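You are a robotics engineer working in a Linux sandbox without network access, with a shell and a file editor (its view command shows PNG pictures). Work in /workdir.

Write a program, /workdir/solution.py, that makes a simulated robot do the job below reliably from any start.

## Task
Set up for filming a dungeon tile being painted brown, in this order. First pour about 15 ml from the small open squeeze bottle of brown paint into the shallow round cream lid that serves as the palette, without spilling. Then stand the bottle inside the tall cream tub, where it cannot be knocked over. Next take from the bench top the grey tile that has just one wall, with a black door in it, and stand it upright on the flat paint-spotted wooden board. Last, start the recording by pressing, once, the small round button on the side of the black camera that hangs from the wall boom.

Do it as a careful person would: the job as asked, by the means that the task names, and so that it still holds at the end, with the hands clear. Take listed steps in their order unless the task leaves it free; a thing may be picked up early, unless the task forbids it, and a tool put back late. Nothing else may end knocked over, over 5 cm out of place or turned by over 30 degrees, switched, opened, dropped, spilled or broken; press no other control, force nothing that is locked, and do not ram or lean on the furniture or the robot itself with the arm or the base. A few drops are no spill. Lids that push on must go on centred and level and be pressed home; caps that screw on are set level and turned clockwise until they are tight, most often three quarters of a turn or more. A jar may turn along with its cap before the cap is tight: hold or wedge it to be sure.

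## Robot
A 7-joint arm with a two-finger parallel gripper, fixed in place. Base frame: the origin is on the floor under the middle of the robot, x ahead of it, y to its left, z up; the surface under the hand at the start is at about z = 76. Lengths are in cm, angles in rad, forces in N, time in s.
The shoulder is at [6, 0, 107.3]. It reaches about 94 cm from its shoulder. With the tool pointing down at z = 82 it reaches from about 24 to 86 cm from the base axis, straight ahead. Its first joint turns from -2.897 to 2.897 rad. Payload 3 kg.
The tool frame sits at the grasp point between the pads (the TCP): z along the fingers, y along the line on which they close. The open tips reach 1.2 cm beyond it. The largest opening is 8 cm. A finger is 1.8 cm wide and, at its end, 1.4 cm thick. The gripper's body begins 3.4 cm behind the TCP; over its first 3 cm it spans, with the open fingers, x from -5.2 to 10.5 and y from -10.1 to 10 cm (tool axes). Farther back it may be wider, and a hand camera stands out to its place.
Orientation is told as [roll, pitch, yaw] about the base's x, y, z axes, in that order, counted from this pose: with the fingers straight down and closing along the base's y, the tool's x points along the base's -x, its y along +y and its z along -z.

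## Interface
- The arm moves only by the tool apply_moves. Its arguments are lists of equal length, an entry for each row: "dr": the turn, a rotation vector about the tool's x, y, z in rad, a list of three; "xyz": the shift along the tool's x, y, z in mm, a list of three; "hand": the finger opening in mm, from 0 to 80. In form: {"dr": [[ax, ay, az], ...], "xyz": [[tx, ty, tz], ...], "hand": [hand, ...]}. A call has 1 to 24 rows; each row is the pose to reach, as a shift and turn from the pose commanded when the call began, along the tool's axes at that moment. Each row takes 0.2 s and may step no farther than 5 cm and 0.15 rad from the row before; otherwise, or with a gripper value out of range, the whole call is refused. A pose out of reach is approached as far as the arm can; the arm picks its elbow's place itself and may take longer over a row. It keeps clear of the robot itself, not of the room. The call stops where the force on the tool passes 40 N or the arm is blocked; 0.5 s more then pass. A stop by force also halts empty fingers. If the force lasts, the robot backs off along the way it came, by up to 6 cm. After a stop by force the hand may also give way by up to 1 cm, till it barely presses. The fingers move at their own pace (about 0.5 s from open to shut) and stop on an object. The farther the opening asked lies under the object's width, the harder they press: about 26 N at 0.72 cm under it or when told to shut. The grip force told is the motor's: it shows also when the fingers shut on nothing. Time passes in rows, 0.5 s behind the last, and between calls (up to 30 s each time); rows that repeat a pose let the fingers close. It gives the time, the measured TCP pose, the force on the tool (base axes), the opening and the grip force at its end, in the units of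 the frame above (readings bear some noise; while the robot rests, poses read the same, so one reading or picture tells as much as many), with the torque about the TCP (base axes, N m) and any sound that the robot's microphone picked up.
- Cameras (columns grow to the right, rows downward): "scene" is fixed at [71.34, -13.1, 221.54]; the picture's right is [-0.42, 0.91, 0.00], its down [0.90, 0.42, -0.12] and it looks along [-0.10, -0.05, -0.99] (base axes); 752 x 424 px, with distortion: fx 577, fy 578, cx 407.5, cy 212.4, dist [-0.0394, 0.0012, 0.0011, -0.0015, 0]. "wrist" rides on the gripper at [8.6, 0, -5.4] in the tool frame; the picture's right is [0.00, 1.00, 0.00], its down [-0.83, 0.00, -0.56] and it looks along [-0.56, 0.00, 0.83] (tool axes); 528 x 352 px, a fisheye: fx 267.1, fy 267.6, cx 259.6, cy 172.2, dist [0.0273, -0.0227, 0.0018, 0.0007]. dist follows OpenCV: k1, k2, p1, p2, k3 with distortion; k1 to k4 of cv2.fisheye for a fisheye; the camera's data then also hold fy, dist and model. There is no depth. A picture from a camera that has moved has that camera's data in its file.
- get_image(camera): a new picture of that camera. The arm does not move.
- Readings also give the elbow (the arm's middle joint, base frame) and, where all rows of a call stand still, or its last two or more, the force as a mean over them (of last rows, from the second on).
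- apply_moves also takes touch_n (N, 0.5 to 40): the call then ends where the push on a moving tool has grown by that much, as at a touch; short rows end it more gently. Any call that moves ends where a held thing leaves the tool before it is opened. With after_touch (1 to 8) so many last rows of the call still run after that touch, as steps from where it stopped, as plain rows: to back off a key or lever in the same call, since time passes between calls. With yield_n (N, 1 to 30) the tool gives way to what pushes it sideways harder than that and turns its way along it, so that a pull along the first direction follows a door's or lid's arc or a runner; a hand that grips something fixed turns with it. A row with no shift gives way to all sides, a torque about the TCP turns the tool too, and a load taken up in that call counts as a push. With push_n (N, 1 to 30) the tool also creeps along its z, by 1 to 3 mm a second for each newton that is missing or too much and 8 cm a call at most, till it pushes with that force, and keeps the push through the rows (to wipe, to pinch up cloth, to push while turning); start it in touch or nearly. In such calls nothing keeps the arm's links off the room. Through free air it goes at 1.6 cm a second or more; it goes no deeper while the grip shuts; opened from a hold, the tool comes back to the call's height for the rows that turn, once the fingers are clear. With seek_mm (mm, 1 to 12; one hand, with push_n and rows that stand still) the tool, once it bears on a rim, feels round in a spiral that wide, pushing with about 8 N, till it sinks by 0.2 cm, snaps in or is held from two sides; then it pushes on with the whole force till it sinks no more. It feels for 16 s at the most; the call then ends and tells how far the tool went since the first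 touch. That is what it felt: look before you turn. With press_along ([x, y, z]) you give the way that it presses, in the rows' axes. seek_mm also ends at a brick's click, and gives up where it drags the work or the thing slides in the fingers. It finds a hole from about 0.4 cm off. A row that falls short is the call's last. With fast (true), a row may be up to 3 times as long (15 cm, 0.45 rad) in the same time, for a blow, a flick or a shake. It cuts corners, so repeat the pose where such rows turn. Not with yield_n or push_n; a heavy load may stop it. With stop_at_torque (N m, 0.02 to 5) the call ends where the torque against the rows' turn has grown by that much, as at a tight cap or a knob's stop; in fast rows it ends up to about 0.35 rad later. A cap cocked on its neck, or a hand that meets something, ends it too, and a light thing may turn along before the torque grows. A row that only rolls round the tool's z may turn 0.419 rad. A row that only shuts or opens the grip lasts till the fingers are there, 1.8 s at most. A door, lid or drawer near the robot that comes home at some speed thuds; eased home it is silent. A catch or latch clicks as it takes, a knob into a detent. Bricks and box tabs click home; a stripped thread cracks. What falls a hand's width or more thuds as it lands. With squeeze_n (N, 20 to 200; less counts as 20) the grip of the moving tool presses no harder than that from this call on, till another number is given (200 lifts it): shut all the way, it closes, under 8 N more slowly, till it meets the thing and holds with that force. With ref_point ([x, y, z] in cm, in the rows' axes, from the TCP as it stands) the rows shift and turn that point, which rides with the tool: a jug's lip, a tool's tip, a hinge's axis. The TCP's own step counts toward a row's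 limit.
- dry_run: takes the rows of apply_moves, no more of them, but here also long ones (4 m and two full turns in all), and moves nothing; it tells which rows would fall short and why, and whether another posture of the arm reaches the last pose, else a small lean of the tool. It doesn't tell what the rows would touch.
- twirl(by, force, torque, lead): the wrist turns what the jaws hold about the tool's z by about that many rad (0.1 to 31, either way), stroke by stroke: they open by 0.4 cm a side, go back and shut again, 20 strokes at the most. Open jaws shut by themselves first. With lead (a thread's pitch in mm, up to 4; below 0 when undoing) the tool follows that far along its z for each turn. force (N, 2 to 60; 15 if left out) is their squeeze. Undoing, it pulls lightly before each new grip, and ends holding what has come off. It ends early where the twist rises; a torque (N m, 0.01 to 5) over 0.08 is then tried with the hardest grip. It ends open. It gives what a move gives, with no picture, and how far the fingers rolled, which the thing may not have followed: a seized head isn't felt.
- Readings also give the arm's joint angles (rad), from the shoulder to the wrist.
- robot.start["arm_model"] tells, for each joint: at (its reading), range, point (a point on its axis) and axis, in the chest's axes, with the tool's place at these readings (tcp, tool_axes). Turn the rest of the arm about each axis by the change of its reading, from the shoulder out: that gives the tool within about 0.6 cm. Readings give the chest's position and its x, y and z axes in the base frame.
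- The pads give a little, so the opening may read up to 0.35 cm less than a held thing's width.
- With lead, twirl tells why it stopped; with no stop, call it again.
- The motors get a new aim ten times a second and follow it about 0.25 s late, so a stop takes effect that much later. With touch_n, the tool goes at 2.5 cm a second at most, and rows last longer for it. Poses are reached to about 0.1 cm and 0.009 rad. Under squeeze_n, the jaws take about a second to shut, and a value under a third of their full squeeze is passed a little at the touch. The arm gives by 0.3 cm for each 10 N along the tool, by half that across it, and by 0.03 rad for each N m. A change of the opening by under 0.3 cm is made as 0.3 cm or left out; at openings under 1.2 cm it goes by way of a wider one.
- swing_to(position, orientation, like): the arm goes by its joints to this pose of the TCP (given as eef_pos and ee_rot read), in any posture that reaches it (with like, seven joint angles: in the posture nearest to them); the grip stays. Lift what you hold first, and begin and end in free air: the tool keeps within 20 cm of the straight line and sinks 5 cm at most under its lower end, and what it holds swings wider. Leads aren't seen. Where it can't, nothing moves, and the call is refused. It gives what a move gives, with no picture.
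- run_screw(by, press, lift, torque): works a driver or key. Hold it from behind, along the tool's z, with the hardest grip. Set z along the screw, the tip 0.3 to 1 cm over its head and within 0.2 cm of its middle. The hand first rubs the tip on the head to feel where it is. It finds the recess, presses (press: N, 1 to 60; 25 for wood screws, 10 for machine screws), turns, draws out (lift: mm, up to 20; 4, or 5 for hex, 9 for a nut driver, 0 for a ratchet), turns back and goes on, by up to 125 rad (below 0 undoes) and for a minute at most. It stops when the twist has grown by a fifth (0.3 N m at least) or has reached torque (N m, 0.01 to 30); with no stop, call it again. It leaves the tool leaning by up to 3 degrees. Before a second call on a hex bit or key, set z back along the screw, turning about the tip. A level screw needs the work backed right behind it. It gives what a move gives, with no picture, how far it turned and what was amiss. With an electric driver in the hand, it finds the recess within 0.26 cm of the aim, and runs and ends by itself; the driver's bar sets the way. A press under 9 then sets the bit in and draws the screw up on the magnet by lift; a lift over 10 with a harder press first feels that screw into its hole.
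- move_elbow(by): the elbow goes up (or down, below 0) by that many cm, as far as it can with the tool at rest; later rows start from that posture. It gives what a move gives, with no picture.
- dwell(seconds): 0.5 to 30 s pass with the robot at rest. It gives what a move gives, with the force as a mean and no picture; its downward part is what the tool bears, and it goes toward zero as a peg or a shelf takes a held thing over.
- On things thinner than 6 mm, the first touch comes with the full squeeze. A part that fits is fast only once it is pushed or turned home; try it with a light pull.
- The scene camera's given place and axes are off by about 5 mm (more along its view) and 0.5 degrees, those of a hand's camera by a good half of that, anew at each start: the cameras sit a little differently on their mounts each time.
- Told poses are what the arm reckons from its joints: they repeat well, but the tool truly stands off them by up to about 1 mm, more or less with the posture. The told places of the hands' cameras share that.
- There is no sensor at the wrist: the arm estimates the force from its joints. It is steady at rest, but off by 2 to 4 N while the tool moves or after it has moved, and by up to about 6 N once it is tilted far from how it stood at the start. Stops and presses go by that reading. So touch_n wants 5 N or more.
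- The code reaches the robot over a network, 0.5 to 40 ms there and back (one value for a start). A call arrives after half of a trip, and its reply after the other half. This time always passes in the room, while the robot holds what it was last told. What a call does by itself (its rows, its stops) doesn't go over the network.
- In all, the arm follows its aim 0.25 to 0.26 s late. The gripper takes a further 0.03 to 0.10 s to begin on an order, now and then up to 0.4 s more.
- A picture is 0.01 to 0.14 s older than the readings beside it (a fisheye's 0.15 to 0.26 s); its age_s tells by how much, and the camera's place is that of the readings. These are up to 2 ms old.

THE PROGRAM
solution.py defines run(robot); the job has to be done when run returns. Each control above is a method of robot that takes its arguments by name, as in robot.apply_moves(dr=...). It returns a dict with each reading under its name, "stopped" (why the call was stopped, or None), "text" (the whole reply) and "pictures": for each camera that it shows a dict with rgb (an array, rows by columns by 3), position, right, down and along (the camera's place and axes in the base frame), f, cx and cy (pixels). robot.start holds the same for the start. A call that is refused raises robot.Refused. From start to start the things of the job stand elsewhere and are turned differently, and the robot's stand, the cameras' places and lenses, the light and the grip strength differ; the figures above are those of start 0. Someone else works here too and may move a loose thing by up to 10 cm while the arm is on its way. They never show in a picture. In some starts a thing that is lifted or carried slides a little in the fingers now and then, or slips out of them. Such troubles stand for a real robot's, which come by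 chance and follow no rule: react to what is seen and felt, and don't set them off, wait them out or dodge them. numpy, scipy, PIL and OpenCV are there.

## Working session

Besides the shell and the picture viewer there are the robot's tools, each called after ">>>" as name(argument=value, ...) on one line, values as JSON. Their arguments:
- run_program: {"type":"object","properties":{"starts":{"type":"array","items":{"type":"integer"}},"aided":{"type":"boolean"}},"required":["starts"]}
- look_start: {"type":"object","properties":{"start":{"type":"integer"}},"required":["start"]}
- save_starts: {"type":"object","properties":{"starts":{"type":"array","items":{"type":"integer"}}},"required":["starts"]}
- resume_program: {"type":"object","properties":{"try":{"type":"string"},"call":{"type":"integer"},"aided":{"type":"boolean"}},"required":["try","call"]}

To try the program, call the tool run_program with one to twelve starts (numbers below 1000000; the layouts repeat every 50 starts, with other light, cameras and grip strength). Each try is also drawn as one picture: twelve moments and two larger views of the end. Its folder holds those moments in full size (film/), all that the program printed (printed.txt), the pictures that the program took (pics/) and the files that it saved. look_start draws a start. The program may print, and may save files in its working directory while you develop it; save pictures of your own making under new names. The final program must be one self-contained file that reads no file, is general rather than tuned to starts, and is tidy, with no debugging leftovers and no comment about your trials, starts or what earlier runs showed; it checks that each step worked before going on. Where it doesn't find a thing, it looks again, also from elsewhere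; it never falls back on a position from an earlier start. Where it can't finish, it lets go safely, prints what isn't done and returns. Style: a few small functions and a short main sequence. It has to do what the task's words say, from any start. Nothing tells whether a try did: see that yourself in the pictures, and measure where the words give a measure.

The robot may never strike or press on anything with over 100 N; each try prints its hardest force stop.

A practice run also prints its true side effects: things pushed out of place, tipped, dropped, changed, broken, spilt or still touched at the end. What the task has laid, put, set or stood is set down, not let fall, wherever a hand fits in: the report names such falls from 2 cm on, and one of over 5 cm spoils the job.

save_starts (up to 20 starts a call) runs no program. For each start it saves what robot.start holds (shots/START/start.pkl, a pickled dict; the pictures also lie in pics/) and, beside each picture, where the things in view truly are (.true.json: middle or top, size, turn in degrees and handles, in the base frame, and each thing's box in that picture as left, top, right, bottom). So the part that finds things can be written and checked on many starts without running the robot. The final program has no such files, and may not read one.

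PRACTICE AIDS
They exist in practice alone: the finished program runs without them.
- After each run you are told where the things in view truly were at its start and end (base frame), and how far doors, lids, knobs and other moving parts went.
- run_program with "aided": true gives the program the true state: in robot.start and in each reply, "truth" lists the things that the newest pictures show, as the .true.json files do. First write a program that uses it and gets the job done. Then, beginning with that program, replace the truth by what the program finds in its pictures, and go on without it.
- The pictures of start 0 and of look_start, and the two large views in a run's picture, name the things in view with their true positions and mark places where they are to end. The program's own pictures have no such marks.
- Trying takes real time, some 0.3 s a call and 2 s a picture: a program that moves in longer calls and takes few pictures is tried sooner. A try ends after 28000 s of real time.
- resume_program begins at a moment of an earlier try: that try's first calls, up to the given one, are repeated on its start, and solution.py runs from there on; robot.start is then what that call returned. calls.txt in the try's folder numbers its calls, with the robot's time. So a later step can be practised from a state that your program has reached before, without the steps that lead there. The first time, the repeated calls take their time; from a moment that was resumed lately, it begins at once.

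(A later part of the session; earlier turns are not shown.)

```bash
cd /workdir && cat src/a_geom.py src/b_sight.py
```

```text
"""Pour paint into the palette lid, stand the bottle in the tub, put the doorway
tile on the board and press the record button of the hanging camera.

Lengths are in cm, angles in rad; poses are 4 x 4 matrices in the base frame."""
from copy import copy
from itertools import product

import cv2
import numpy as np
from scipy.ndimage import binary_erosion, gaussian_filter1d
from scipy.optimize import minimize
from scipy.spatial import cKDTree
from scipy.spatial.transform import Rotation

BENCH = 76.0
DEG = np.pi / 180
DOWN = np.diag([-1.0, 1.0, -1.0, 1.0])
UPRIGHT = np.eye(4)
HEADINGS = np.arange(0, 360, 15) * DEG
RANDOM = np.random.default_rng(0)


class Trouble(Exception):
    """A step can't be done."""


# ---------------------------------------------------------------- geometry

def shift(x=0.0, y=0.0, z=0.0):
    pose = np.eye(4)
    pose[:3, 3] = x, y, z
    return pose


def turn(axis, angle):
    pose = np.eye(4)
    i, j = {"x": (1, 2), "y": (2, 0), "z": (0, 1)}[axis]
    pose[i, i] = pose[j, j] = np.cos(angle)
    pose[j, i], pose[i, j] = np.sin(angle), -np.sin(angle)
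    return pose


def standing(place):
    """The pose of a thing that stands on the bench at place = (x, y, yaw)."""
    return shift(place[0], place[1], BENCH) @ turn("z", place[2])


def leaning(heading, lean):
    """The tool, turned from straight down until its fingers lean toward heading."""
    return turn("z", heading) @ turn("y", -lean) @ DOWN


def apply(pose, points):
    return np.asarray(points, float) @ pose[:3, :3].T + pose[:3, 3]


def between(a, b, count):
    """Poses on the straight way from a (left out) to b."""
    part = np.linspace(0, 1, count + 1)[1:, None]
    spin = Rotation.from_matrix(a[:3, :3].T @ b[:3, :3]).as_rotvec()
    poses = np.tile(np.eye(4), (count, 1, 1))
    poses[:, :3, :3] = a[:3, :3] @ Rotation.from_rotvec(part * spin).as_matrix()
    poses[:, :3, 3] = a[:3, 3] + part * (b[:3, 3] - a[:3, 3])
    return poses


def apart(a, b):
    """Distance and angle between two poses."""
    cos = (np.trace(a[:3, :3].T @ b[:3, :3]) - 1) / 2
    return np.linalg.norm(a[:3, 3] - b[:3, 3]), np.arccos(np.clip(cos, -1, 1))


def rings(*profile, count=24):
    """Points on circles about the z axis, one circle for each (radius, height)."""
    a = np.linspace(0, 2 * np.pi, count, endpoint=False)
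    return np.concatenate([np.c_[r * np.cos(a), r * np.sin(a), 0 * a + z] for r, z in profile])


def box(xs, ys, zs):
    return np.array(list(product(xs, ys, zs)), float)


# ---------------------------------------------------------------- the things

def ball(centre, radius):
    return rings(*[(radius * np.sin(a), radius * np.cos(a)) for a in (0.4, 1, 1.57, 2.14, 2.74)],
                 count=10) + centre


def rod(a, b, radius, pieces):
    ends = np.linspace(a, b, pieces + 1)
    return [np.r_[ball(p, radius), ball(q, radius)] for p, q in zip(ends, ends[1:])]


# Lightness, warmth and greenness against the cutting mat (log units): middle and spread.
COLOURS = {
    "mat": ((0.05, 0, 0), (0.35, 0.04, 0.04)),
    "floor": ((0.1, 0.37, 0.18), (0.3, 0.04, 0.035)),
    "black": ((-0.85, 0.13, 0), (0.3, 0.08, 0.07)),
    "grey": ((0.45, 0.13, 0), (0.3, 0.035, 0.035)),
    "stone": ((0.25, 0.14, 0), (0.4, 0.04, 0.035)),
    "ivory": ((0.5, 0.27, 0.09), (0.4, 0.05, 0.04)),
    "cream": ((0.4, 0.39, 0.18), (0.45, 0.06, 0.045)),
    "tan": ((0.7, 0.46, 0.05), (0.25, 0.09, 0.04)),
    "brown": ((0.1, 0.5, 0.12), (0.3, 0.11, 0.05)),
    "paint": ((0, 0.62, 0.16), (0.2, 0.1, 0.05)),
    "cork": ((-0.1, 0.77, 0.12), (0.35, 0.1, 0.045)),
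    "wet": ((0.45, 1.15, 0.3), (0.3, 0.22, 0.12)),
    "green": ((0, 0.15, 0.5), (0.35, 0.25, 0.17)),
}
BOTTLE_HEIGHT, BOTTLE_RADIUS, MOUTH_RADIUS = 10.1, 1.6, 0.55
LID_HEIGHT, LID_RIM, LID_BORE, LID_FLOOR = 1.8, 2.8, 2.55, 0.28
TUB_HEIGHT, TUB_FLOOR = 8.0, 0.4
BOARD_SIZE, BOARD_HEIGHT = np.array([14, 11]), 0.6
WALL_MIDDLE, WALL_THICKNESS, TILE_WIDTH = 1.85, 1.4, 5.1
BUTTON = np.array([-2.9, 2.3, 27.5])  # on the camera's side; it is pressed along the camera's x
KNOB, KNOB_RADIUS = np.array([-4.8, 4.36, 27.8]), 1.35  # the top of the clamp knob beside it

# Each thing is a list of convex parts (colours, points); later parts hide earlier ones.
FLOOR_PARTS = [("grey black", box((-2.55, 2.55), (-2.55, 2.55), (0.4, 0.85))),
               ("grey", box((-2.3, 2.3), (-2.3, 2.3), [0.85]))]
WALL_PARTS = [("grey black", box((1.15, 2.55), (-2.55, 2.55), (0.8, 5.8))),
              ("grey", box((1.3, 2.4), (-2.4, 2.4), [5.8]))]
CAMERA_BODY = apply(shift(z=26.5) @ turn("x", 15 * DEG), box((-2.4, 1.8), (-3.9, 4.6), (-1.5, 1.5)))
BOOM = [(-0.6, 2.8, 30), (3.6, 5.3, 69), (13.3, 33, 74.5)]
SHAPES = {
    "bottle": [("brown green ivory", rings((1.6, 0.1), (1.6, 4.7))),
               ("paint", rings((1.6, 4.8), (1.6, 7))),
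               ("brown", rings((1.6, 7), (1.6, 8), (0.65, 9))),
               ("brown ivory", rings((0.62, 9), (0.62, 10.1)))],
    "lid": [("ivory", rings((2.92, 0), (2.92, 1.8))), ("ivory brown wet", rings((2.5, 1.8)))],
    "tub": [("cream", rings((3.1, 0), (3.65, 8)))],
    "cup": [("black", rings((2.6, 0), (3.1, 5)))],
    "board": [("tan", box(np.linspace(-7, 7, 5), np.linspace(-5.5, 5.5, 5), (0, 0.6)))],
    "tile": FLOOR_PARTS + WALL_PARTS + [("cork", box((-2.55, 2.55), (-2.55, 2.55), (0, 0.3)))],
    "floor tile": FLOOR_PARTS,
    "corner tile": FLOOR_PARTS + [(c, apply(turn("z", a), p)) for c, p in WALL_PARTS for a in (0, np.pi / 2)],
    "paint pot": [("grey black", rings((2.1, 0), (2.1, 4.2)))],
    "camera": [("black grey", CAMERA_BODY)] + [("black", part) for part in
               [ball(KNOB + (1, 0, 0), KNOB_RADIUS), ball((0.2, -0.2, 24.2), 1.2)]
               + rod(*BOOM[:2], 0.9, 3) + rod(*BOOM[1:], 0.9, 2)],
}
# For a first search: the colour, (radius, height) of rings inside the thing and of a ring beside it.
PROBES = {
    "bottle": ("brown", [(0.5, 5), (0.5, 6.5), (0.5, 8)], (3.5, 6.5)),
    "lid": ("ivory", [(2.5, 1.8), (1.8, 1)], (4.3, 1)),
    "tub": ("cream", [(3.2, 8), (2.5, 4), (2.5, 1)], (6, 4)),
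    "cup": ("black", [(0.5, 3), (2, 3)], (5.5, 3)),
    "board": ("tan", [(2.5, 0.6), (4.8, 0.6)], (10, 0.6)),
    "tile": ("grey", [(0.8, 0.9), (2, 0.9), (1.8, 3)], (5, 0.9)),
    "camera": ("black", [(1, 27), (2, 27)], (7.5, 27)),
}
OUTLINES = {"bottle": "brown green ivory paint", "lid": "brown ivory wet", "tub": "cream", "board": "tan",
            "tile": "stone"}  # the colours that end at a thing's outline
ROUND = ("bottle", "lid", "tub", "cup", "paint pot")
# How the tile comes to rest: upright, on its back or on either side.
TILE_RESTS = [UPRIGHT, shift(-2.9, 0, 2.55) @ turn("y", 90 * DEG),
              shift(0, 2.9, 2.55) @ turn("x", 90 * DEG), shift(0, -2.9, 2.55) @ turn("x", -90 * DEG)]
# Arcs above and below the edges of the bottle's label and of its foot, on the hand camera's side.
LABEL = np.array([rings((radius, z + side * step), count=120)[40:81]
                  for radius, z in ((BOTTLE_RADIUS, 4.75), (BOTTLE_RADIUS, 0.75), (1.55, 0.05))
                  for side in (1, -1) for step in (0.04, 0.1, 0.2, 0.35)])


# ---------------------------------------------------------------- seeing

class View:
    """A picture, its colours measured against the mat, and the pixels that the robot hides.

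    The mat is the coolest colour in most pictures of a camera; the list coolest gathers these."""

    def __init__(self, picture, coolest, robot_parts=(), misplaced=0.0):
        self.camera, self.eye = picture, np.array(picture["position"]) + misplaced
        self.axes = np.array([picture["right"], picture["down"], picture["along"]])
        self.rgb = picture["rgb"].astype(np.float32)
        red, green, blue = cv2.split(np.log(cv2.GaussianBlur(self.rgb, (0, 0), 0.8) + 8))
        self.tint = np.dstack([(red + green + blue) / 3, red - blue, 2 * green - red - blue])
        self.open, self.maps, self.slack = np.float32(cv2.dilate(self.rgb.max(2), np.ones((9, 9))) >= 8), {}, 1.0
        self.open = self.without(robot_parts).open
        tints = cv2.blur(self.tint, (5, 5))[self.open > 0][::7]
        coolest.append(np.median(tints[tints[:, 1] <= np.percentile(tints[:, 1], 15)], 0))
        mat = np.median(coolest, 0)
        for _ in range(3):
            mat = np.median(np.r_[[mat], tints[(abs(tints - mat) < (0.5, 0.1, 0.1)).all(1)]], 0)
        self.light = self.tint[..., 0].copy()
        self.tint -= mat
        self.tint[..., 0] = np.maximum(self.tint[..., 0], -1)

    def without(self, parts):
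        """This view less the pixels that these convex parts hide."""
        view = copy(self)
        view.open, view.maps = self.open.copy(), {}
        for part in parts:
            if ((part - self.eye) @ self.axes[2]).min() > 0:
                cv2.fillConvexPoly(view.open, self.outline(part), 0, shift=4)
        return view

    def project(self, points):
        x, y, z = np.moveaxis((np.asarray(points) - self.eye) @ self.axes.T, -1, 0)
        k = self.camera["dist"]
        if self.camera["model"] == "fisheye":
            side = np.hypot(x, y) + 1e-9
            angle = np.minimum(np.arctan2(side, z), 1.5)
            scale = angle * np.polyval([*k[::-1], 1], angle ** 2) / side
            u, v = x * scale, y * scale
        else:
            x, y = np.clip([x, y] / np.maximum(z, 1), -2, 2)
            rr = x * x + y * y
            scale = np.polyval([k[4], k[1], k[0], 1], rr)
            u = x * scale + 2 * k[2] * x * y + k[3] * (rr + 2 * x * x)
            v = y * scale + 2 * k[3] * x * y + k[2] * (rr + 2 * y * y)
        return np.stack([self.camera["f"] * u + self.camera["cx"],
                         self.camera["fy"] * v + self.camera["cy"]], -1).astype(np.float32)

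    def bearing(self, place):
        """The heading from the camera to a place."""
        return np.arctan2(place[1] - self.eye[1], place[0] - self.eye[0])

    def outline(self, points):
        """The convex outline of points, in sixteenths of a pixel."""
        return (cv2.convexHull(self.project(points))[:, 0] * 16).round().astype(np.int32)

    def sample(self, image, points):
        """What an image of this view holds at a two-dimensional array of points (0 outside)."""
        return cv2.remap(image, self.project(points), None, cv2.INTER_LINEAR)

    def fitness(self, colour, slack=1.0):
        middle, spread = np.float32(COLOURS[colour])
        return np.exp(-0.5 * (((self.tint - middle) / spread) ** 2).sum(2) / slack ** 2)

    def lenient(self):
        """Widens the colours, for a near look that shows gloss and shade."""
        self.maps, self.slack = {}, 1.5
        return self

    def shows(self, colours):
        """For each pixel +1 where it has one of these colours, -1 where not, 0 where hidden."""
        if colours not in self.maps:
            own = sum(self.fitness(colour, self.slack) for colour in colours.split()) / self.slack ** 3
            other = 0.02 / self.slack ** 3 + (0 if colours == "mat" else self.fitness("mat"))
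            self.maps[colours] = (own - other) / (own + other) * self.open
        return self.maps[colours]

    def facing(self, shape, pose):
        """A shape's parts at a pose, without the cork underside unless that faces the camera."""
        below = (self.eye - pose[:3, 3]) @ pose[:3, 2] < 0
        return [(colours, apply(pose, points)) for colours, points in shape if below or colours != "cork"]

    def match(self, shape, pose, rim=0):
        """How well a shape at a pose explains the picture: (evidence, area) in square cm.

        With rim, a band that wide round the shape must not have its colour."""
        shape = self.facing(shape, pose)
        outlines = [self.outline(points) for _, points in shape]
        pixels = [np.linalg.norm(points.mean(0) - self.eye) / self.camera["f"] for _, points in shape]
        band, corners = int(rim / pixels[0] + 2) if rim else 0, np.concatenate(outlines) // 16
        low = np.maximum(corners.min(0) - band - 2, 0)
        high = np.minimum(corners.max(0) + band + 3, self.open.shape[::-1])
        if (high <= low).any():
            return np.zeros(2)
        window = np.s_[low[1]:high[1], low[0]:high[0]]
        votes, cover = np.zeros((2, *self.open[window].shape), np.float32)
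        for (colours, _), outline, pixel in zip(shape, outlines, pixels):
            part = cv2.fillConvexPoly(np.zeros(votes.shape, np.uint8), outline - 16 * low, 255,
                                      cv2.LINE_AA, 4) * np.float32(1 / 255)
            votes += part * (self.shows(colours)[window] * np.float32(pixel ** 2) - votes)
            cover += part * (np.float32(pixel ** 2) - cover)
        if band:
            beside = cv2.dilate(cover, np.ones((2 * band + 1,) * 2)) * (cv2.dilate(cover, np.ones((3, 3))) == 0)
            votes -= beside * np.maximum(self.shows(shape[0][0].split()[0])[window], 0)
        return np.array([votes.sum(), (cover * self.open[window]).sum()])

    def contour(self, shape, pose, colours):
        """The contrast in these colours across a shape's outline, and the most that it could be."""
        outlines = [self.outline(points) for _, points in self.facing(shape, pose)]
        corners = np.concatenate(outlines) // 16
        low, high = np.maximum(corners.min(0) - 12, 0), np.minimum(corners.max(0) + 13, self.open.shape[::-1])
        if (high <= low).any():
            return np.zeros(2)
        window = np.s_[low[1]:high[1], low[0]:high[0]]
        cover, seen = np.zeros(4 * (high - low)[::-1], np.uint8), self.open[window]
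        for outline in outlines:
            cv2.fillConvexPoly(cover, 4 * (outline - 16 * low) + 24, 255, shift=4)
        cover = cv2.resize(cover, seen.shape[::-1], interpolation=cv2.INTER_AREA) * seen / 255
        edge = cover * cv2.GaussianBlur(seen, (0, 0), 4) - seen * cv2.GaussianBlur(cover, (0, 0), 4)
        return np.array([(edge * self.shows(colours)[window]).sum(), abs(edge).sum()])

    def label(self, bottle):
        """How sharp (up to 1) the label's edges are on a bottle at this pose, and its foot if that stands."""
        colours = np.log(self.sample(self.rgb, apply(bottle, LABEL)) + 8).reshape(3, 2, -1, 3)
        upper, lower, foot = colours[:, 0] - colours[:, 1]
        edges = np.tanh(2.5 * np.array([upper @ (1, -1, -0.3), lower @ (-0.5, 0, 1), foot[:, 0]]))
        return edges[:3 if bottle[2, 3] < BENCH + 0.8 and bottle[2, 2] > 0.995 else 2].mean()


def climb(score, start, steps, halvings):
    """Pattern search for the highest score near start."""
    best, top, steps = np.array(start, float), score(start), np.array(steps, float)
    for _ in range(halvings):
        for _ in range(12):
            before = top
            for step in np.diag(steps)[steps > 0]:
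                for trial in (best + step, best - step):
                    value = score(trial)
                    if value > top:
                        best, top = trial, value
                        break
            if top == before:
                break
        steps /= 2
    return best, top


def fit(name, views, place, rest=UPRIGHT, any_yaw=True):
    """The place near this one where the thing fits best, and the evidence for it."""
    def score(trial):
        return sum(view.match(SHAPES[name], standing(trial) @ rest)[0] for view in views)

    steps = np.array([0.8, 0.8, 0 if name in ROUND else 0.2])
    starts = [place]
    if any_yaw and name not in ROUND:
        starts = sorted(([*place[:2], yaw] for yaw in np.arange(0, 360, 15) * DEG), key=score)[-4:]
    place = max((climb(score, start, steps, 1) for start in starts), key=lambda found: found[1])[0]
    return climb(score, place, steps / 2, 3)


def refine(name, view, place, rest=UPRIGHT):
    """The place close to this one where the thing's edges are sharpest, and how sharp (up to 1)."""
    def score(step):
        trial = place + sight @ step
        contrast, length = view.contour(SHAPES[name], standing(trial) @ rest, OUTLINES[name])
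        if name == "bottle":
            return 0.6 * contrast / (length + 20) + 0.4 * view.label(standing([*trial[:2], view.bearing(place)]))
        return contrast / (length + 20)

    sight = turn("z", view.bearing(place))[:3, :3]
    start = max(box((-1, -0.5, 0, 0.5, 1), (-0.8, -0.4, 0, 0.4, 0.8), [0]), key=score)
    step, sharpness = climb(score, start, [0.3, 0.2, 0 if name in ROUND else 0.08], 4)
    return place + sight @ step, sharpness


def grid(middle, reach, cell):
    line = np.arange(-reach, reach + cell / 2, cell)
    return np.stack(np.meshgrid(middle[0] + line, middle[1] + line, [BENCH], indexing="ij"), -1)[:, :, 0]


def candidates(name, views, middle, reach, count, footing, radius):
    """The places round middle that look most like the thing by colour and size, and have footing round them."""
    def around(layer, radius):
        size = int(round(radius / 0.5))
        ring = cv2.circle(np.zeros((2 * size + 1,) * 2, np.float32), (size, size), size, 1)
        return cv2.filter2D(np.float32(layer), -1, ring / ring.sum())

    colour, inside, beside = PROBES[name]
    cells = grid(middle, reach + 12, 0.5)
    score = 0
    for (ring, height), weight in [(probe, 1 / len(inside)) for probe in inside] + [(beside, -1)]:
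        layer = sum(view.sample(view.shows(colour), cells + (0, 0, height)) for view in views)
        seen = sum(view.sample(view.open, cells + (0, 0, height)) for view in views)
        score += weight * around(layer / (seen + 0.3), ring)
    score[around(footing(cells), radius) < 0.4] = -9
    score[np.linalg.norm(cells[..., :2] - middle[:2], axis=2) > reach] = -9
    score[abs(np.linalg.norm(cells[..., :2], axis=2) - 67) > 37] = -9
    peaks = (score == cv2.dilate(score, np.ones((11, 11)))) & (score > 0.25)
    return cells[peaks][np.argsort(-score[peaks])[:count]] * (1, 1, 0)


def find(name, views, middle, reach, rests=(UPRIGHT,), count=5, vacant=None):
    """Fits the thing at its likeliest places; gives (quality up to 1, place, rest)s, the best first.

    The places have mat round them or, with vacant, lie where this function allows."""
    def on_mat(points):
        return np.max([view.sample(view.shows("mat"), points) for view in views], 0) > 0

    found, (footing, radius) = [], (vacant, 1.5) if vacant else (on_mat, PROBES[name][2][0])
    for spot in candidates(name, views, middle, reach, count, footing, radius):
        place = spot
        for _ in rests[:2]:  # rests are told apart only from close to the true place
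            place, evidence, rest = max([(*fit(name, views, place, rest), rest) for rest in rests], key=lambda f: f[1])
        votes, area = sum(view.match(SHAPES[name], standing(place) @ rest, 0.8) for view in views)
        if name == "tile":
            rival = max(fit(other, views, spot)[1] for other in ("floor tile", "corner tile", "paint pot"))
            votes = min(votes, 4 * (evidence - rival) + 0.3 * area)
        if name == "camera":  # it hangs within reach, and its boom comes from the wall across the bench
            near, far = np.hypot(*place[:2]), np.hypot(*apply(standing(place), BOOM[-1])[:2])
            votes *= np.clip((110 - near) / 25, 0, 1) * (far > near + 15)
        share = footing(apply(standing(place), rings((radius, 0)))[None]).mean()
        if share > 0.3 and np.linalg.norm((place - spot)[:2]) < 6:
            found.append((votes * min(1, share / 0.7), area, place, rest))
    most = max([entry[1] for entry in found], default=0)
    return sorted([(votes / (0.7 * area + 0.3 * most + 3), place, rest) for votes, area, place, rest in found],
                  key=lambda entry: -entry[0])
```

```bash
cd /workdir && cat src/c_arm.py; cat src/a_note.py; cat mk.sh; cat mkfinal.py
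```

```text
# ---------------------------------------------------------------- the arm

# Balls (x, y, z, radius) round the links, from the shoulder with all joints at zero ...
LINK_BALLS = {
    2: [(0, 0, 14, 7), (2, 0, 23, 7), (8.2, 4, 31.6, 7.5), (8.2, -4, 31.6, 7.5)],
    3: [(1, 0, 41, 7)],
    4: [(0, 0, 47, 6), (0, 4, 52, 5.5), (0, 7.5, 57, 4), (0, 8.7, 63, 4.3), (0, 7.5, 70, 6)],
    5: [(0, 0, 70, 5.5), (-8.8, 0, 66.5, 5.5), (-8.8, 0, 72, 5)],
}
# ... and round the hand and its camera, in the tool frame.
HAND_BALLS = [(0, y, z, 2.9) for y in (-8, -4, 0, 4, 8) for z in (-5.7, -9)] + [
    (-3.2, 0, -7, 3), (-4, 0, -5, 1.6), (9.4, 0, -6.8, 2.5), (5.5, 0, -8.5, 1.6), (0, 0, -14, 5),
    (0, -6.5, -13.5, 3.2)]
LOAD_BALLS = {"bottle": [(0, 0, z, 1.9) for z in (1.2, 3.2, 5.2, 7.2)] + [(0, 0, 9.5, 0.9)],
              "tile": [(x, y, 1.2, 1.9) for x in (-1.3, 1.3) for y in (-1.3, 1.3)]
              + [(WALL_MIDDLE, y, 4.5, 1.6) for y in (-1.4, 1.4)]}
# What the hand camera sees of a shut finger on the +y side, and of the hand's body.
FINGER = [box((-1, 1), (-0.1, 1.55), (-0.6, 1.2)),
          np.r_[box((-1, 1), (0.7, 1.8), [-0.4]), box((-1, 1), (1.1, 2.8), (-2, -3.5))]]
PALM = [box((-2, 1), (y, y + 3), (-3.05, -6)) for y in range(-12, 12, 3)]
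POST, POST_RADIUS = np.array([-15.3, 17.1]), 3.0  # the upright on the robot's own stand
REST = np.array([0, -0.3, 0, 2.0, 0, 1.4, -0.7])
FOLDED = np.array([0, -0.7, 0, 2.3, 0, 1.54, 0])


def span(a, b):
    """How far postures are apart."""
    return np.linalg.norm(np.subtract(a, b) * [2, 2, 1.5, 1.5, 1, 1, 0.7], axis=-1)


class Arm:
    """Kinematics, clearance and movements of the robot."""

    def __init__(self, robot):
        self.robot, self.now = robot, robot.start
        model = robot.start["arm_model"]
        chest = shift(*robot.start["chest position"])
        self.low, self.high = np.array(model["range"]).T
        self.axes, self.points = np.array(model["axis"]), apply(chest, model["point"])
        self.axes /= np.linalg.norm(self.axes, axis=1, keepdims=True)
        self.zero = np.array(model["at"])
        self.tool = chest @ shift(*model["tcp"])
        self.tool[:3, :3] = Rotation.from_matrix(np.transpose(model["tool_axes"])).as_matrix()
        straight = np.linalg.inv(self.links(np.zeros((1, 7)))[:, 0]) @ shift(*self.points[1])
        self.balls = [(j, apply(straight[j], np.array(b)[:, :3]), np.array(b)[:, 3])
                      for j, b in LINK_BALLS.items()]
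        wrist = robot.start["pictures"]["wrist"]
        self.coolest = {"scene": [], "wrist": []}
        self.misplaced = self.mount_error(View(wrist, []))
        self.eye = apply(np.linalg.inv(self.pose), wrist["position"]) + self.misplaced
        self.sight = self.pose[:3, :3].T @ wrist["along"]
        self.opening = 8.0
        self.held = self.width = self.grip = None  # what is in the hand; grip: the tool's pose in its frame
        self.first_grip = None  # the grip on the bottle as it was taken
        self.obstacles = cKDTree([[0, 0, 0]])
        self.wariness = 0.0  # more room to keep, after the arm has met something
        self.clicks = 0

    @property
    def joints(self):
        return np.array(self.now["joint angles"])

    @property
    def pose(self):
        pose = shift(*self.now["eef_pos"])
        pose[:3, :3] = Rotation.from_euler("xyz", self.now["ee_rot"]).as_matrix()
        return pose @ DOWN

    def links(self, joints):
        """For each joint and posture, how the link behind it has moved since the start."""
        moved = np.tile(np.eye(4), (7, len(joints), 1, 1))
        for j, (axis, point) in enumerate(zip(self.axes, self.points)):
            cross = np.cross(np.eye(3), axis)
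            angle = (joints[:, j] - self.zero[j])[:, None, None]
            spin = np.eye(3) + np.sin(angle) * cross + (1 - np.cos(angle)) * (cross @ cross)
            moved[j, :, :3, :3], moved[j, :, :3, 3] = spin, point - spin @ point
            if j:
                moved[j] = moved[j - 1] @ moved[j]
        return moved

    def forward(self, joints):
        return self.links(np.atleast_2d(joints))[6] @ self.tool

    def solve(self, poses, joints, rounds):
        """Least-change inverse kinematics; gives the postures and which of them are there."""
        for _ in range(rounds):
            links = self.links(joints)
            tool = links[6] @ self.tool
            axes = np.einsum("jnab,jb->nja", links[:, :, :3, :3], self.axes)
            points = np.einsum("jnab,jb->nja", links[:, :, :3], np.c_[self.points, np.ones(7)])
            rates = np.concatenate([np.cross(axes, tool[:, None, :3, 3] - points) / 30, axes], 2)
            spin = Rotation.from_matrix(poses[:, :3, :3] @ tool[:, :3, :3].swapaxes(1, 2))
            error = np.c_[(poses - tool)[:, :3, 3] / 30, spin.as_rotvec()]
            damped = rates.swapaxes(1, 2) @ rates + 5e-4 * np.eye(6)
            step = (rates @ np.linalg.solve(damped, error[..., None]))[..., 0]
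            step /= np.maximum(1, abs(step).max(1, keepdims=True) / 0.4)
            joints = np.clip(joints + step, self.low + 0.05, self.high - 0.05)
        return joints, np.linalg.norm(error, axis=1) < 4e-3

    def body(self, joints):
        """The balls round arm, hand and load: their centres for each posture, and their radii."""
        links = self.links(joints)
        hand = np.array(HAND_BALLS + [(0, side * (self.now["finger_gap"] / 2 + y), z, r) for side in (-1, 1)
                                      for y, z, r in ((0.7, 0.2, 1.1), (1.8, -2.2, 1.3))])
        if self.held:
            load = np.array(LOAD_BALLS[self.held])
            hand = np.r_[hand, np.c_[apply(np.linalg.inv(self.grip), load[:, :3]), load[:, 3]]]
        balls = self.balls + [(6, apply(self.tool, hand[:, :3]), hand[:, 3])]
        centres = [c @ links[j, :, :3, :3].swapaxes(1, 2) + links[j, :, None, :3, 3] for j, c, _ in balls]
        return np.concatenate(centres, 1), np.concatenate([r for _, _, r in balls])

    def clearance(self, joints):
        """The least room between the balls and the obstacles, the bench or the robot's trunk."""
        centres, radii = self.body(joints)
        room = np.minimum(self.obstacles.query(centres, distance_upper_bound=12)[0], 12)
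        room = np.minimum(room, np.linalg.norm(centres[..., :2] - POST, axis=2) - POST_RADIUS + 1)
        trunk = centres[:, 10:] - self.points[1]
        trunk[..., 2] = np.maximum(trunk[..., 2] - 10, 0)
        room[:, 10:] = np.minimum(room[:, 10:], np.linalg.norm(trunk, axis=2) - 12)
        height = centres[..., 2] - radii - BENCH + np.where(radii > 2, -0.2, 1)  # fingers and load may go lower
        return np.where(height < 0, -99, np.minimum(room - radii, height + 1)).min(1)

    def rate(self, ways, joints, limit=0.08):
        """Follows ways of poses from these postures, limit short of the joints' ends; gives room and strain."""
        room, strain = np.full(len(ways), 3.0), np.zeros(len(ways))
        joints, alive = joints.copy(), np.arange(len(ways))
        for step in range(ways.shape[1]):
            new, there = self.solve(ways[alive, step], joints[alive], 5)
            there &= abs(new - joints[alive]).max(1) < 0.7
            joints[alive] = new
            slack = np.minimum(new - self.low, self.high - new).min(1)
            slack = np.minimum(slack, new[:, 3] - 0.45)
            strain[alive] = np.maximum(strain[alive], np.maximum(0, 0.3 - slack) * 10)
            room[alive] = np.where(there & (slack > limit), np.minimum(room[alive], self.clearance(new)), -99)
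            alive = alive[room[alive] > -1]
            if not len(alive):
                break
        return room, strain

    def plan(self, ways, costs=0.0, need=0.5, tries=4):
        """Ranks ways (lists of poses) by room, ease and cost; gives (number, first posture)s."""
        ways = np.array(ways)
        number = np.tile(np.arange(len(ways)), tries)
        seeds = np.tile(REST, (len(number), 1))
        seeds[:, 0] = np.arctan2(ways[number, 0, 1, 3], ways[number, 0, 0, 3])
        seeds += RANDOM.normal(size=seeds.shape) * [0.3, 0.3, 0.4, 0.3, 0.8, 0.5, 1.3]
        seeds[:len(ways)] = self.joints
        joints, there = self.solve(ways[number, 0], seeds, 25)
        number, joints = number[there], joints[there]
        if not len(number):
            return []
        room, strain = self.rate(ways[number], joints)
        cost = ((costs + np.zeros(len(ways)))[number] - room + 2 * np.maximum(1.2 - room, 0) + strain
                + 0.3 * abs(joints[:, 2]) + 0.25 * np.linalg.norm(joints - self.joints, axis=1))
        self.last_plan = number, room, strain, cost
        return [(number[k], joints[k]) for k in np.argsort(cost) if room[k] >= need]

    def lean(self, joints):
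        """How far from upright the held thing is in these postures."""
        grip = self.grip[2, :3] if self.held else np.zeros(3)
        return np.arccos(np.clip(self.forward(joints)[:, 2, :3] @ grip, -1, 1))

    def waypoints(self, goal, count=1500):
        """Postures round the direct way to goal; half of them draw the tool in and up, but don't tip it."""
        direct = np.linspace(self.joints, goal, count)
        spread = np.array([0.5, 0.4, 0.4, 0.4, 0.6, 0.5, 0.8]) * RANDOM.uniform(0.15, 1, (count, 1))
        nodes = np.clip(direct + RANDOM.normal(size=direct.shape) * spread, self.low + 0.1, self.high - 0.1)
        poses = between(self.pose, self.forward(goal)[0], count)
        poses[:, :3, 3] = self.forward(nodes)[:, :3, 3] * RANDOM.uniform((0.3, 0.3, 1), 1, (count, 3))
        poses[:, 2, 3] = RANDOM.uniform(BENCH + 12, BENCH + 45, count)
        nodes[::2] = self.solve(poses[::2], nodes[::2], 10)[0]
        return RANDOM.permutation(nodes)

    def route(self, goal, margin=3.0):
        """Postures that lead clear of everything to goal, or None: a tree grows from each end."""
        def spare(joints):
            return np.where(self.lean(joints) < most_lean, self.clearance(joints), -99)

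        def advance(a, b):
            line = np.linspace(a, b, int(span(a, b) / 0.06) + 3)
            need = np.minimum(margin, (tight + 2 * span(line[:, None], ends)).min(1))
            blocked = np.nonzero(spare(line) < need)[0]
            return line[max(blocked[0] - 3, 0)] if len(blocked) else b

        def shorten(path):
            last = next(k for k in range(len(path))[::-1] if k < 2 or advance(path[0], path[k]) is path[k])
            return path[:1] + (shorten(path[last:]) if last else [])

        ends, nodes = np.array([self.joints, goal]), self.waypoints(goal)
        tight, most_lean = self.clearance(ends) - 0.3, max(*self.lean(ends), 35 * DEG) + 8 * DEG
        nodes = nodes[spare(nodes) > margin + 1][:300]
        trees = [[[end]] for end in ends]
        for count, target in enumerate([goal, *nodes[np.argsort(span(nodes[:, None], ends).sum(1))]]):
            for tree in trees[::(-1) ** count]:
                path = tree[np.argmin(span([path[-1] for path in tree], target))]
                target = advance(path[-1], target)
                tree.append(path + [target])
            if trees[0][-1][-1] is trees[1][-1][-1]:
                return shorten(trees[0][-1] + trees[1][-1][-2::-1])
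        return None

    def swing(self, joints):
        pose = self.forward(joints)[0]
        angles = Rotation.from_matrix((pose @ DOWN)[:3, :3]).as_euler("xyz")
        self.now = self.robot.swing_to(position=pose[:3, 3].tolist(), orientation=angles.tolist(),
                                       like=joints.tolist())

    def lost(self):
        return bool(self.held) and self.now["finger_gap"] < self.width - 0.6

    def check(self, may_touch=False):
        self.clicks += "click" in (self.now.get("heard") or "")
        if self.lost():
            raise Trouble(f"the {self.held} slipped out of the fingers")
        if self.now["stopped"] and not may_touch:
            self.wariness += 0.7
            raise Trouble("the arm was stopped: " + self.now["stopped"])

    def wait(self, seconds):
        self.now = self.robot.dwell(seconds=seconds)
        self.check()

    def travel(self, goal):
        """Takes the arm clear of everything to a posture; tells whether it got there."""
        path = self.route(goal)
        if path is None:
            return False
        for a, b in zip(path, path[1:]):
            for posture in np.linspace(a, b, int(abs(b - a).max() / 0.7) + 2)[1:]:
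                before = self.joints
                try:
                    self.swing(posture)
                except self.robot.Refused:
                    return False
                if self.now["stopped"] and not self.lost():
                    self.swing(before)
                    self.wariness += 1
                    raise Trouble("the arm met something on its way")
                self.check()
        self.wait(0.5)  # pictures lag behind the readings
        return True

    def move(self, *goals, step=2.5, swivel=0.1, rest=2, **options):
        """Moves the tool straight through these poses; with touch_n, tells whether it was stopped."""
        rows = [self.pose]
        for goal in goals:
            distance, angle = apart(rows[-1], goal)
            rows += list(between(rows[-1], goal, int(max(distance / step, angle / swivel)) + 1))
        rows = rows[1:] + rows[-1:] * rest
        for k in range(0, len(rows), 24):
            steps = np.linalg.inv(self.pose) @ rows[k:k + 24]
            self.now = self.robot.apply_moves(
                dr=Rotation.from_matrix(steps[:, :3, :3]).as_rotvec().tolist(),
                xyz=(steps[:, :3, 3] * 10).tolist(), hand=[self.opening * 10] * len(steps), **options)
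            self.check("touch_n" in options)
            if self.now["stopped"]:
                break
        return bool(self.now["stopped"])

    def open(self, opening):
        self.held, self.opening = None, opening
        self.move(self.pose, rest=3, squeeze_n=20)

    def gaze(self, target, heading, dip, distance, aside=0.0):
        """The tool pose at which the hand camera looks down at target, turned aside by so much."""
        lean = np.pi / 2 - dip - np.arccos(self.sight[2])
        eye = shift(*target) @ turn("z", heading) @ turn("y", dip) @ shift(-distance)
        return eye @ turn("z", aside) @ turn("y", -dip) @ leaning(0, lean) @ shift(*-self.eye)

    def mount_error(self, view):
        """How far the hand camera is from its told place, judged by the pads' edges in its picture."""
        y = self.now["finger_gap"] / 2 + 0.9
        edges = [(np.linspace((0.9, y, -0.25), (0.9, y, 0.95), 8), (0, 0.1, 0)),
                 (np.linspace((0.7, y, -0.45), (-0.6, y, -0.45), 8), (0, 0, -0.15)),
                 (np.linspace((0.9, y + 0.1, 1.15), (0.9, y + 0.4, 1.15), 3), (0, 0, -0.12))]
        sides = [np.concatenate([(line + sign * np.array(to_white)) * (1, mirror, 1)
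                                 for line, to_white in edges for mirror in (-1, 1)]) for sign in (1, -1)]

        def contrast(errors):
            white, black = [view.sample(view.light, apply(self.pose, side - np.reshape(errors, (-1, 1, 3))))
                            for side in sides]
            return np.tanh(white - black).mean(1)

        errors = box(*[np.linspace(-1.2, 1.2, 25)] * 3)
        return climb(lambda error: contrast(error)[0], errors[np.argmax(contrast(errors))], [0.05] * 3, 4)[0]

    def view(self, picture):
        centres, radii = self.body(self.joints[None])
        parts = [ball(centre, radius * 1.1 + 0.3) for centre, radius in zip(centres[0], radii)]
        if picture["model"] != "fisheye":
            return View(picture, self.coolest["scene"], parts)
        half = self.now["finger_gap"] / 2
        hand = PALM + [(part + (0, half, 0)) * (1, side, 1) for part in FINGER for side in (-1, 1)]
        return View(picture, self.coolest["wrist"], parts[:4] + [apply(self.pose, part) for part in hand],
                    self.pose[:3, :3] @ self.misplaced)

    def seen_grip(self, view, *ranges):
        """The grip on the bottle by its label, within these shifts (x, y, z) and swings from the first grip."""
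        def grip(slide):
            outward = 0.5 * slide[2] if self.held else 0  # it slides down toward the finger tips
            return shift(outward) @ shift(*slide[:3]) @ self.first_grip @ turn("y", slide[3])

        def misfit(slide):
            doubts = (0.1, 0.5, 0, 0.3 if slide[3] > swung else 2.5)  # its weight swings it one way only
            return np.square(slide - (0, 0, 0, swung)) @ doubts - view.label(tool @ np.linalg.inv(grip(slide)))

        tool, slides = self.pose, np.array(list(product(*ranges)))
        swung = np.arcsin(self.first_grip[:3, 0] @ self.grip[:3, 2])
        start = min(slides, key=misfit)
        best = minimize(misfit, start, method="Nelder-Mead", options={
            "initial_simplex": [start, *start + np.diag(np.ptp(slides, axis=0) / 20)], "xatol": 2e-3})
        note("slide", (best.x * (1, 1, 1, 57.3)).round(2), round(best.fun, 2))
        if best.fun > -0.2 or (np.array(apart(self.grip, grip(best.x * (1, 0, 1, 1)))) > (0.5, 0.04)).any(): brief(f"follow {(best.x * (1, 1, 1, 57.3)).round(1)} {best.fun:.2f}")
        return grip(best.x * (1, 0, 1, 1)) if best.fun < -0.2 else self.grip

    def look(self, camera="wrist"):
        view = self.view(self.robot.get_image(camera=camera)["pictures"][camera])
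        if camera == "wrist" and self.held == "bottle":
            self.grip = self.seen_grip(view, [0], (-0.15, 0.15), np.arange(-0.4, 1.5, 0.2), np.arange(-9, 40, 3) * DEG)
        return view


NOTES, BRIEF = [], []


def note(*words):
    NOTES.append(" ".join(map(str, words)))


def brief(text):
    note(text)
    BRIEF.append(text)
cat src/[a-z]_*.py $1 > solution.py; python3 -m py_compile solution.py; wc -l solution.py
import re,glob,ast,sys
src=''.join(open(f).read() for f in sorted(glob.glob('/workdir/src/[a-z]_*.py')) if 'a_note' not in f)
out=[]
for l in src.split('\n'):
    s=l.strip()
    if re.match(r'(note|brief)\(',s) or re.match(r'if .*: brief\(',s) or 'last_plan' in s: continue
    out.append(l)
t='\n'.join(out); t=re.sub(r'\n{4,}','\n\n\n',t)
t=re.sub(r'\n+(# -{20,} .*)\n',r'\n\n\n\1\n',t)
t=t.rstrip()+'\n'
tree=ast.parse(t)
open(sys.argv[1],'w').write(t)
print(len(t.split('\n')),'lines')
for i,l in enumerate(t.split('\n'),1):
    if len(l)>120: print('long',i,len(l),l.strip()[:60])
names=[n.id for n in ast.walk(tree) if isinstance(n,ast.Name) and isinstance(n.ctx,ast.Load)]+[n.attr for n in ast.walk(tree) if isinstance(n,ast.Attribute) and isinstance(n.ctx,ast.Load)]
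for n in ast.walk(tree):
    if isinstance(n,ast.Name) and isinstance(n.ctx,ast.Store) and n.id not in names and n.id!='_': print('unused',n.id,n.lineno)
    if isinstance(n,ast.Attribute) and isinstance(n.ctx,ast.Store) and n.attr not in names: print('unused attr',n.attr,n.lineno)
    if isinstance(n,ast.FunctionDef):
        if n.name not in names and n.name not in('run','__init__'): print('unused def',n.name)
        loads={x.id for x in ast.walk(n) if isinstance(x,ast.Name) and isinstance(x.ctx,ast.Load)}
        for x in ast.walk(n):
            if isinstance(x,ast.Name) and isinstance(x.ctx,ast.Store) and x.id not in loads and x.id!='_': print('unused local',x.id,x.lineno)
            if isinstance(x,ast.ExceptHandler) and x.name and x.name not in loads: print('unused exc',x.lineno)
            if isinstance(x,ast.arg) and x.arg not in loads and x.arg!='self': print('unused arg',x.arg,x.lineno)
    if isinstance(n,ast.alias) and (n.asname or n.name) not in names: print('unused import',n.name)
```

```bash
cd /workdir && cat src/d_scene.py
```

```text
# ---------------------------------------------------------------- the bench

def solid(parts, per_cm=2):
    """Points that fill these convex parts."""
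    share = np.linspace(0, 1, 13)[:, None, None, None]
    points = np.concatenate([(p[:, None] * share + p * (1 - share)).reshape(-1, 3) for p in parts])
    return np.unique((points * per_cm).round(), axis=0) / per_cm


THINGS = {"board": 7.5, "bottle": 1.6, "lid": 2.9, "tub": 3.7, "tile": 3.2}  # with their radii
SOLIDS = {name: solid([points for _, points in SHAPES[name]]) for name in THINGS}
SOLIDS["camera"] = solid([(CAMERA_BODY[:, None] + ball(0, 0.7)[::4]).reshape(-1, 3), ball(KNOB + (1, 0, 0), 1.9),
                          ball((0.2, -0.2, 24.2), 1.8), *rod((-0.5, 2, 31), BOOM[1], 2.5, 3), *rod(*BOOM[1:], 3, 2)])
CLEAR_CUP = solid([rings((2.8, 0), (4, 10))])  # only the dark water in it shows


class Scene:
    """Where the things of the job stand, and how high all else on the bench reaches."""

    def __init__(self, arm):
        self.arm, self.places, self.rests, self.cups = arm, {}, {}, []
        self.cells = grid((0, 0), 115, 1.0)
        self.levels = np.arange(0, 42, 1.5)
        self.heights = np.where(np.linalg.norm(self.cells[..., :2], axis=2) > 33, 42.0, 0.0)
        self.drift = np.zeros(3)
        above = arm.robot.start["pictures"]["scene"]
        self.middle = above["position"] + np.multiply(
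            above["along"], (BENCH - above["position"][2]) / above["along"][2])

    def pose(self, name):
        return standing(self.places[name]) @ self.rests[name]

    def carve(self, view):
        """Wherever the view goes through to the mat or the floor, nothing stands that high."""
        free = (view.fitness("mat") + view.fitness("floor")) * view.open > 0.06 + view.fitness("black")
        disc = cv2.getStructuringElement(cv2.MORPH_ELLIPSE, (5, 5))
        free = np.pad(cv2.erode(cv2.medianBlur(np.uint8(free), 7), disc), 1)
        for level in self.levels:
            rows, columns = np.nonzero(self.heights > level)
            pixels = view.project(self.cells[rows, columns] + (0, 0, level)) + 1.5
            u, v = np.clip(pixels, 0, np.array(free.shape[::-1]) - 1).astype(int).T
            self.heights[rows[free[v, u] > 0], columns[free[v, u] > 0]] = level

    def unblock(self, view):
        """Leaves out of a view what the boom and the thing in the hand hide."""
        arm = self.arm
        poses = {"camera": self.pose("camera")}
        if arm.held:
            poses[arm.held] = arm.pose @ np.linalg.inv(arm.grip)
        return view.without([apply(pose, (points[:, None] + ball(0, 0.3)[::7]).reshape(-1, 3))
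                             for name, pose in poses.items() for _, points in SHAPES[name]])

    def look(self, camera="wrist"):
        view = self.arm.look(camera)
        if camera == "scene":
            view.eye = view.eye + self.drift
        self.carve(view)
        return view

    def avoid(self, but=None):
        """Tells the arm what to keep clear of."""
        full = self.levels + 0.1 < self.heights[..., None]
        full[..., 0] = False
        rows, columns, levels = np.nonzero(full & ~binary_erosion(full, border_value=1))
        points = [self.cells[rows, columns] + self.levels[levels, None] * (0, 0, 1)]
        points += [apply(standing(place), CLEAR_CUP) for place in self.cups]
        points += [apply(self.pose(name), SOLIDS[name]) for name in self.places if name not in (but, self.arm.held)]
        self.arm.obstacles = cKDTree(np.concatenate(points))

    def go(self, way, options, costs=0.0, but=None, need=0.5, tries=4):
        """Takes the arm to the first pose of the best way(*option) and gives that option.

        The ways themselves may come close to the thing named in but."""
        for count, less in enumerate((-self.arm.wariness, 0, 0.5, 1)):
            if count == 1 and but:
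                self.look_round(but)
            self.avoid(but)
            ranked = self.arm.plan([way(*option) for option in options], costs, need - less, tries * (3 if count else 1))
            self.avoid()
            for number, joints in ranked[:8]:
                if self.arm.travel(joints):
                    return options[number]
            brief("tight")
        raise Trouble("no clear way for the arm")

    def look_round(self, name):
        """Looks at a thing from two sides, as what stands round it seems higher from afar than it is."""
        heading = None
        for _ in range(2):
            heading = self.gaze(name, (21, 26, 32), heading)
            view = self.look()
        self.confirm(name, view)

    def spot(self, name, views, middle, reach, lead=1.0, **options):
        """Notes the thing's place if the views show it near middle, that much clearer than anywhere else."""
        found = find(name, views, middle, reach, **options)
        others = [quality for quality, place, _ in found if np.linalg.norm((place - found[0][1])[:2]) > 5]
        good = bool(found) and found[0][0] > lead * max(others + [0.3 if name == "camera" else 0.23])
        if good:
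            _, self.places[name], self.rests[name] = found[0]
        return good

    def survey(self):
        """Looks over the bench from the folded arm, from more sides until all is found."""
        arm, hand, above = self.arm, [], []
        ahead = np.arctan2(self.middle[1], self.middle[0] - 6)
        here = np.clip(arm.joints[0] - ahead, -0.4, 0.4)
        for sides, lead in (([here, np.copysign(0.75, here), -np.copysign(0.75, here)], 1.25),
                            ([-0.3, 0.3], 1.1), ([1.1, -1.1], 0.85)):
            for side in sides:
                arm.travel(FOLDED + [np.clip(ahead + side, -2.4, 1.65), 0, 0, 0, 0, 0, 0.65 * side])
                hand.append(arm.look())
                above.append(arm.look("scene"))
                if len(hand) == 1 and self.spot("camera", hand + above, self.middle, 70):
                    arm.obstacles = cKDTree(apply(self.pose("camera"), SOLIDS["camera"]))
            missing = self.take_stock(hand, above[-2:], lead)
            if not missing:
                return
            brief(f"survey missed {missing}")
        raise Trouble(f"the {missing} isn't to be found")

    def take_stock(self, hand, above, lead):
        """Finds all things and obstacles in these views; gives the name of a thing that is missing."""
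        if not self.spot("camera", hand + above, self.middle, 70, lead, count=9):
            return "camera"
        views = [self.unblock(view) for view in hand + above]
        if not self.spot("board", views, self.middle, 70, lead):
            return "board"
        by_hand, from_above = (fit("board", some, self.places["board"], any_yaw=False)[0]
                               for some in (views[:len(hand)], views[len(hand):]))
        self.drift = np.clip(by_hand - from_above, -2.5, 2.5) * (1, 1, 0)  # the overhead camera's error
        for view in above:
            view.eye = view.eye + self.drift
        self.places["camera"] = fit("camera", hand + above, self.places["camera"], any_yaw=False)[0]
        views = [self.unblock(view) for view in hand + above]
        for name in THINGS:
            if not self.spot(name, views, self.middle, 70, lead):
                return name
        self.cups = [place for quality, place, _ in find("cup", views, self.middle, 70, count=8) if quality > 0.2]
        for view in views:
            self.carve(view)
        for name, radius in THINGS.items():
            self.heights[np.linalg.norm(self.cells[..., :2] - self.places[name][:2], axis=2) < radius + 2] = 0
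        return None

    def vacant(self, points):
        """Which of these points lie where nothing else has stood."""
        rows, columns = np.moveaxis(np.clip(points[..., :2].round() + 115, 0, 230).astype(int), -1, 0)
        return self.heights[rows, columns] == 0

    def over_board(self, name, margin):
        """Whether the thing's middle lies that far inside the board's edges."""
        middle = apply(np.linalg.inv(self.pose("board")), [*self.places[name][:2], BENCH])
        return (abs(middle[:2]) < BOARD_SIZE / 2 - margin).all()

    def gaze(self, name, distances, last=None):
        """Aims the hand camera at a thing, if it can a third of a turn on from the last heading; gives the new one."""
        target = (*self.places[name][:2], BENCH + 2)
        options = list(product(HEADINGS, (40 * DEG, 50 * DEG, 62 * DEG), distances,
                               (-0.45, 0.45) if self.arm.held else (0,)))
        costs = [abs(dip - 0.87) * 4 + distance / 3 + (0 if last is None else -4 * np.cos(heading - last - 120 * DEG))
                 for heading, dip, distance, _ in options]
        return self.go(lambda *option: [self.arm.gaze(target, *option)], options, costs, need=1.5, tries=2)[0]

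    def inspect(self, name):
        """Measures a thing in a near look, if need be from a new place, and gives that view."""
        for _ in range(4):
            view = self.look()
            if self.confirm(name, view):
                return view
            self.gaze(name, (17, 21, 26))
        raise Trouble(f"the {name} doesn't stay in its place")

    def search(self, name):
        """Looks for a thing that isn't where it was, from one side after another."""
        views, heading, middle = [], None, self.places[name]
        rests, sides, lead = (TILE_RESTS, 3, 0.85) if name == "tile" else ([UPRIGHT], 2, 1.1)
        for count, reach in enumerate((14, 16, 18, 25, 25, 45), 1):
            heading = self.gaze(name, (20 + reach / 2, 30 + reach / 2), heading)
            views += [self.unblock(self.look(camera)) for camera in ("wrist", "scene")]
            vacant = None if count == 5 else self.vacant
            if self.spot(name, views, middle, reach, lead, rests=rests, vacant=vacant) and count >= sides:
                if name != "board" and self.over_board(name, -1):
                    self.rests[name] = shift(z=BOARD_HEIGHT) @ self.rests[name]
                brief(f"found {name} {self.pose(name)[:3, 3].round(1)} up {self.pose(name)[2, :3].round(1)}")
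                return
        raise Trouble(f"the {name} isn't to be found")

    def measure(self, name, view):
        """Notes a thing's place anew if a near view shows it close to the old one; tells whether it does."""
        old = self.places[name]
        place, sharpness = refine(name, self.unblock(view).lenient(), old, self.rests[name])
        note("confirm", name, (place - old).round(2), round(sharpness, 2))
        least = 0.35 if self.rests[name][2, 2] > 0.9 else 0.2  # a lying tile is seen against the robot's grey stand
        there = sharpness > least and np.linalg.norm((place - old) * (1, 1, 4)) < 1.8
        if there:
            self.places[name] = place
        if not there or sharpness < 0.42: brief(f"{'dim' if there else 'lost'} {name} {(place - old).round(2)} {sharpness:.2f}")
        return there

    def confirm(self, name, view=None):
        """Measures a thing from where the hand is, or searches; tells whether it has stayed put."""
        there = self.measure(name, view or self.look())
        if not there:
            self.search(name)
        return there

    def watch(self, name):
        """Makes sure of a thing's place at the last moment, when the hand can't go searching."""
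        if not self.measure(name, self.look()):
            raise Trouble(f"the {name} has left its place")

    def passable(self, poses, but):
        """Whether the arm, as it stands and holds its load, still has room to go through these poses."""
        self.avoid(but)
        room, _ = self.arm.rate(np.array([poses]), self.arm.joints[None], limit=0.055)
        self.avoid()
        if room[0] <= -0.7: brief(f"impassable {but} {room[0]:.1f}")
        return room[0] > -0.7

    def reach(self, name, way, options, costs=0.0, **limits):
        """Goes to the head of the best way(*option) to a thing that is still there; gives that option."""
        for _ in range(5):
            option = self.go(way, options, costs, but=name, **limits)
            if self.confirm(name) and self.passable(way(*option), name):
                return option
        raise Trouble(f"the {name} doesn't stay in its place")
```

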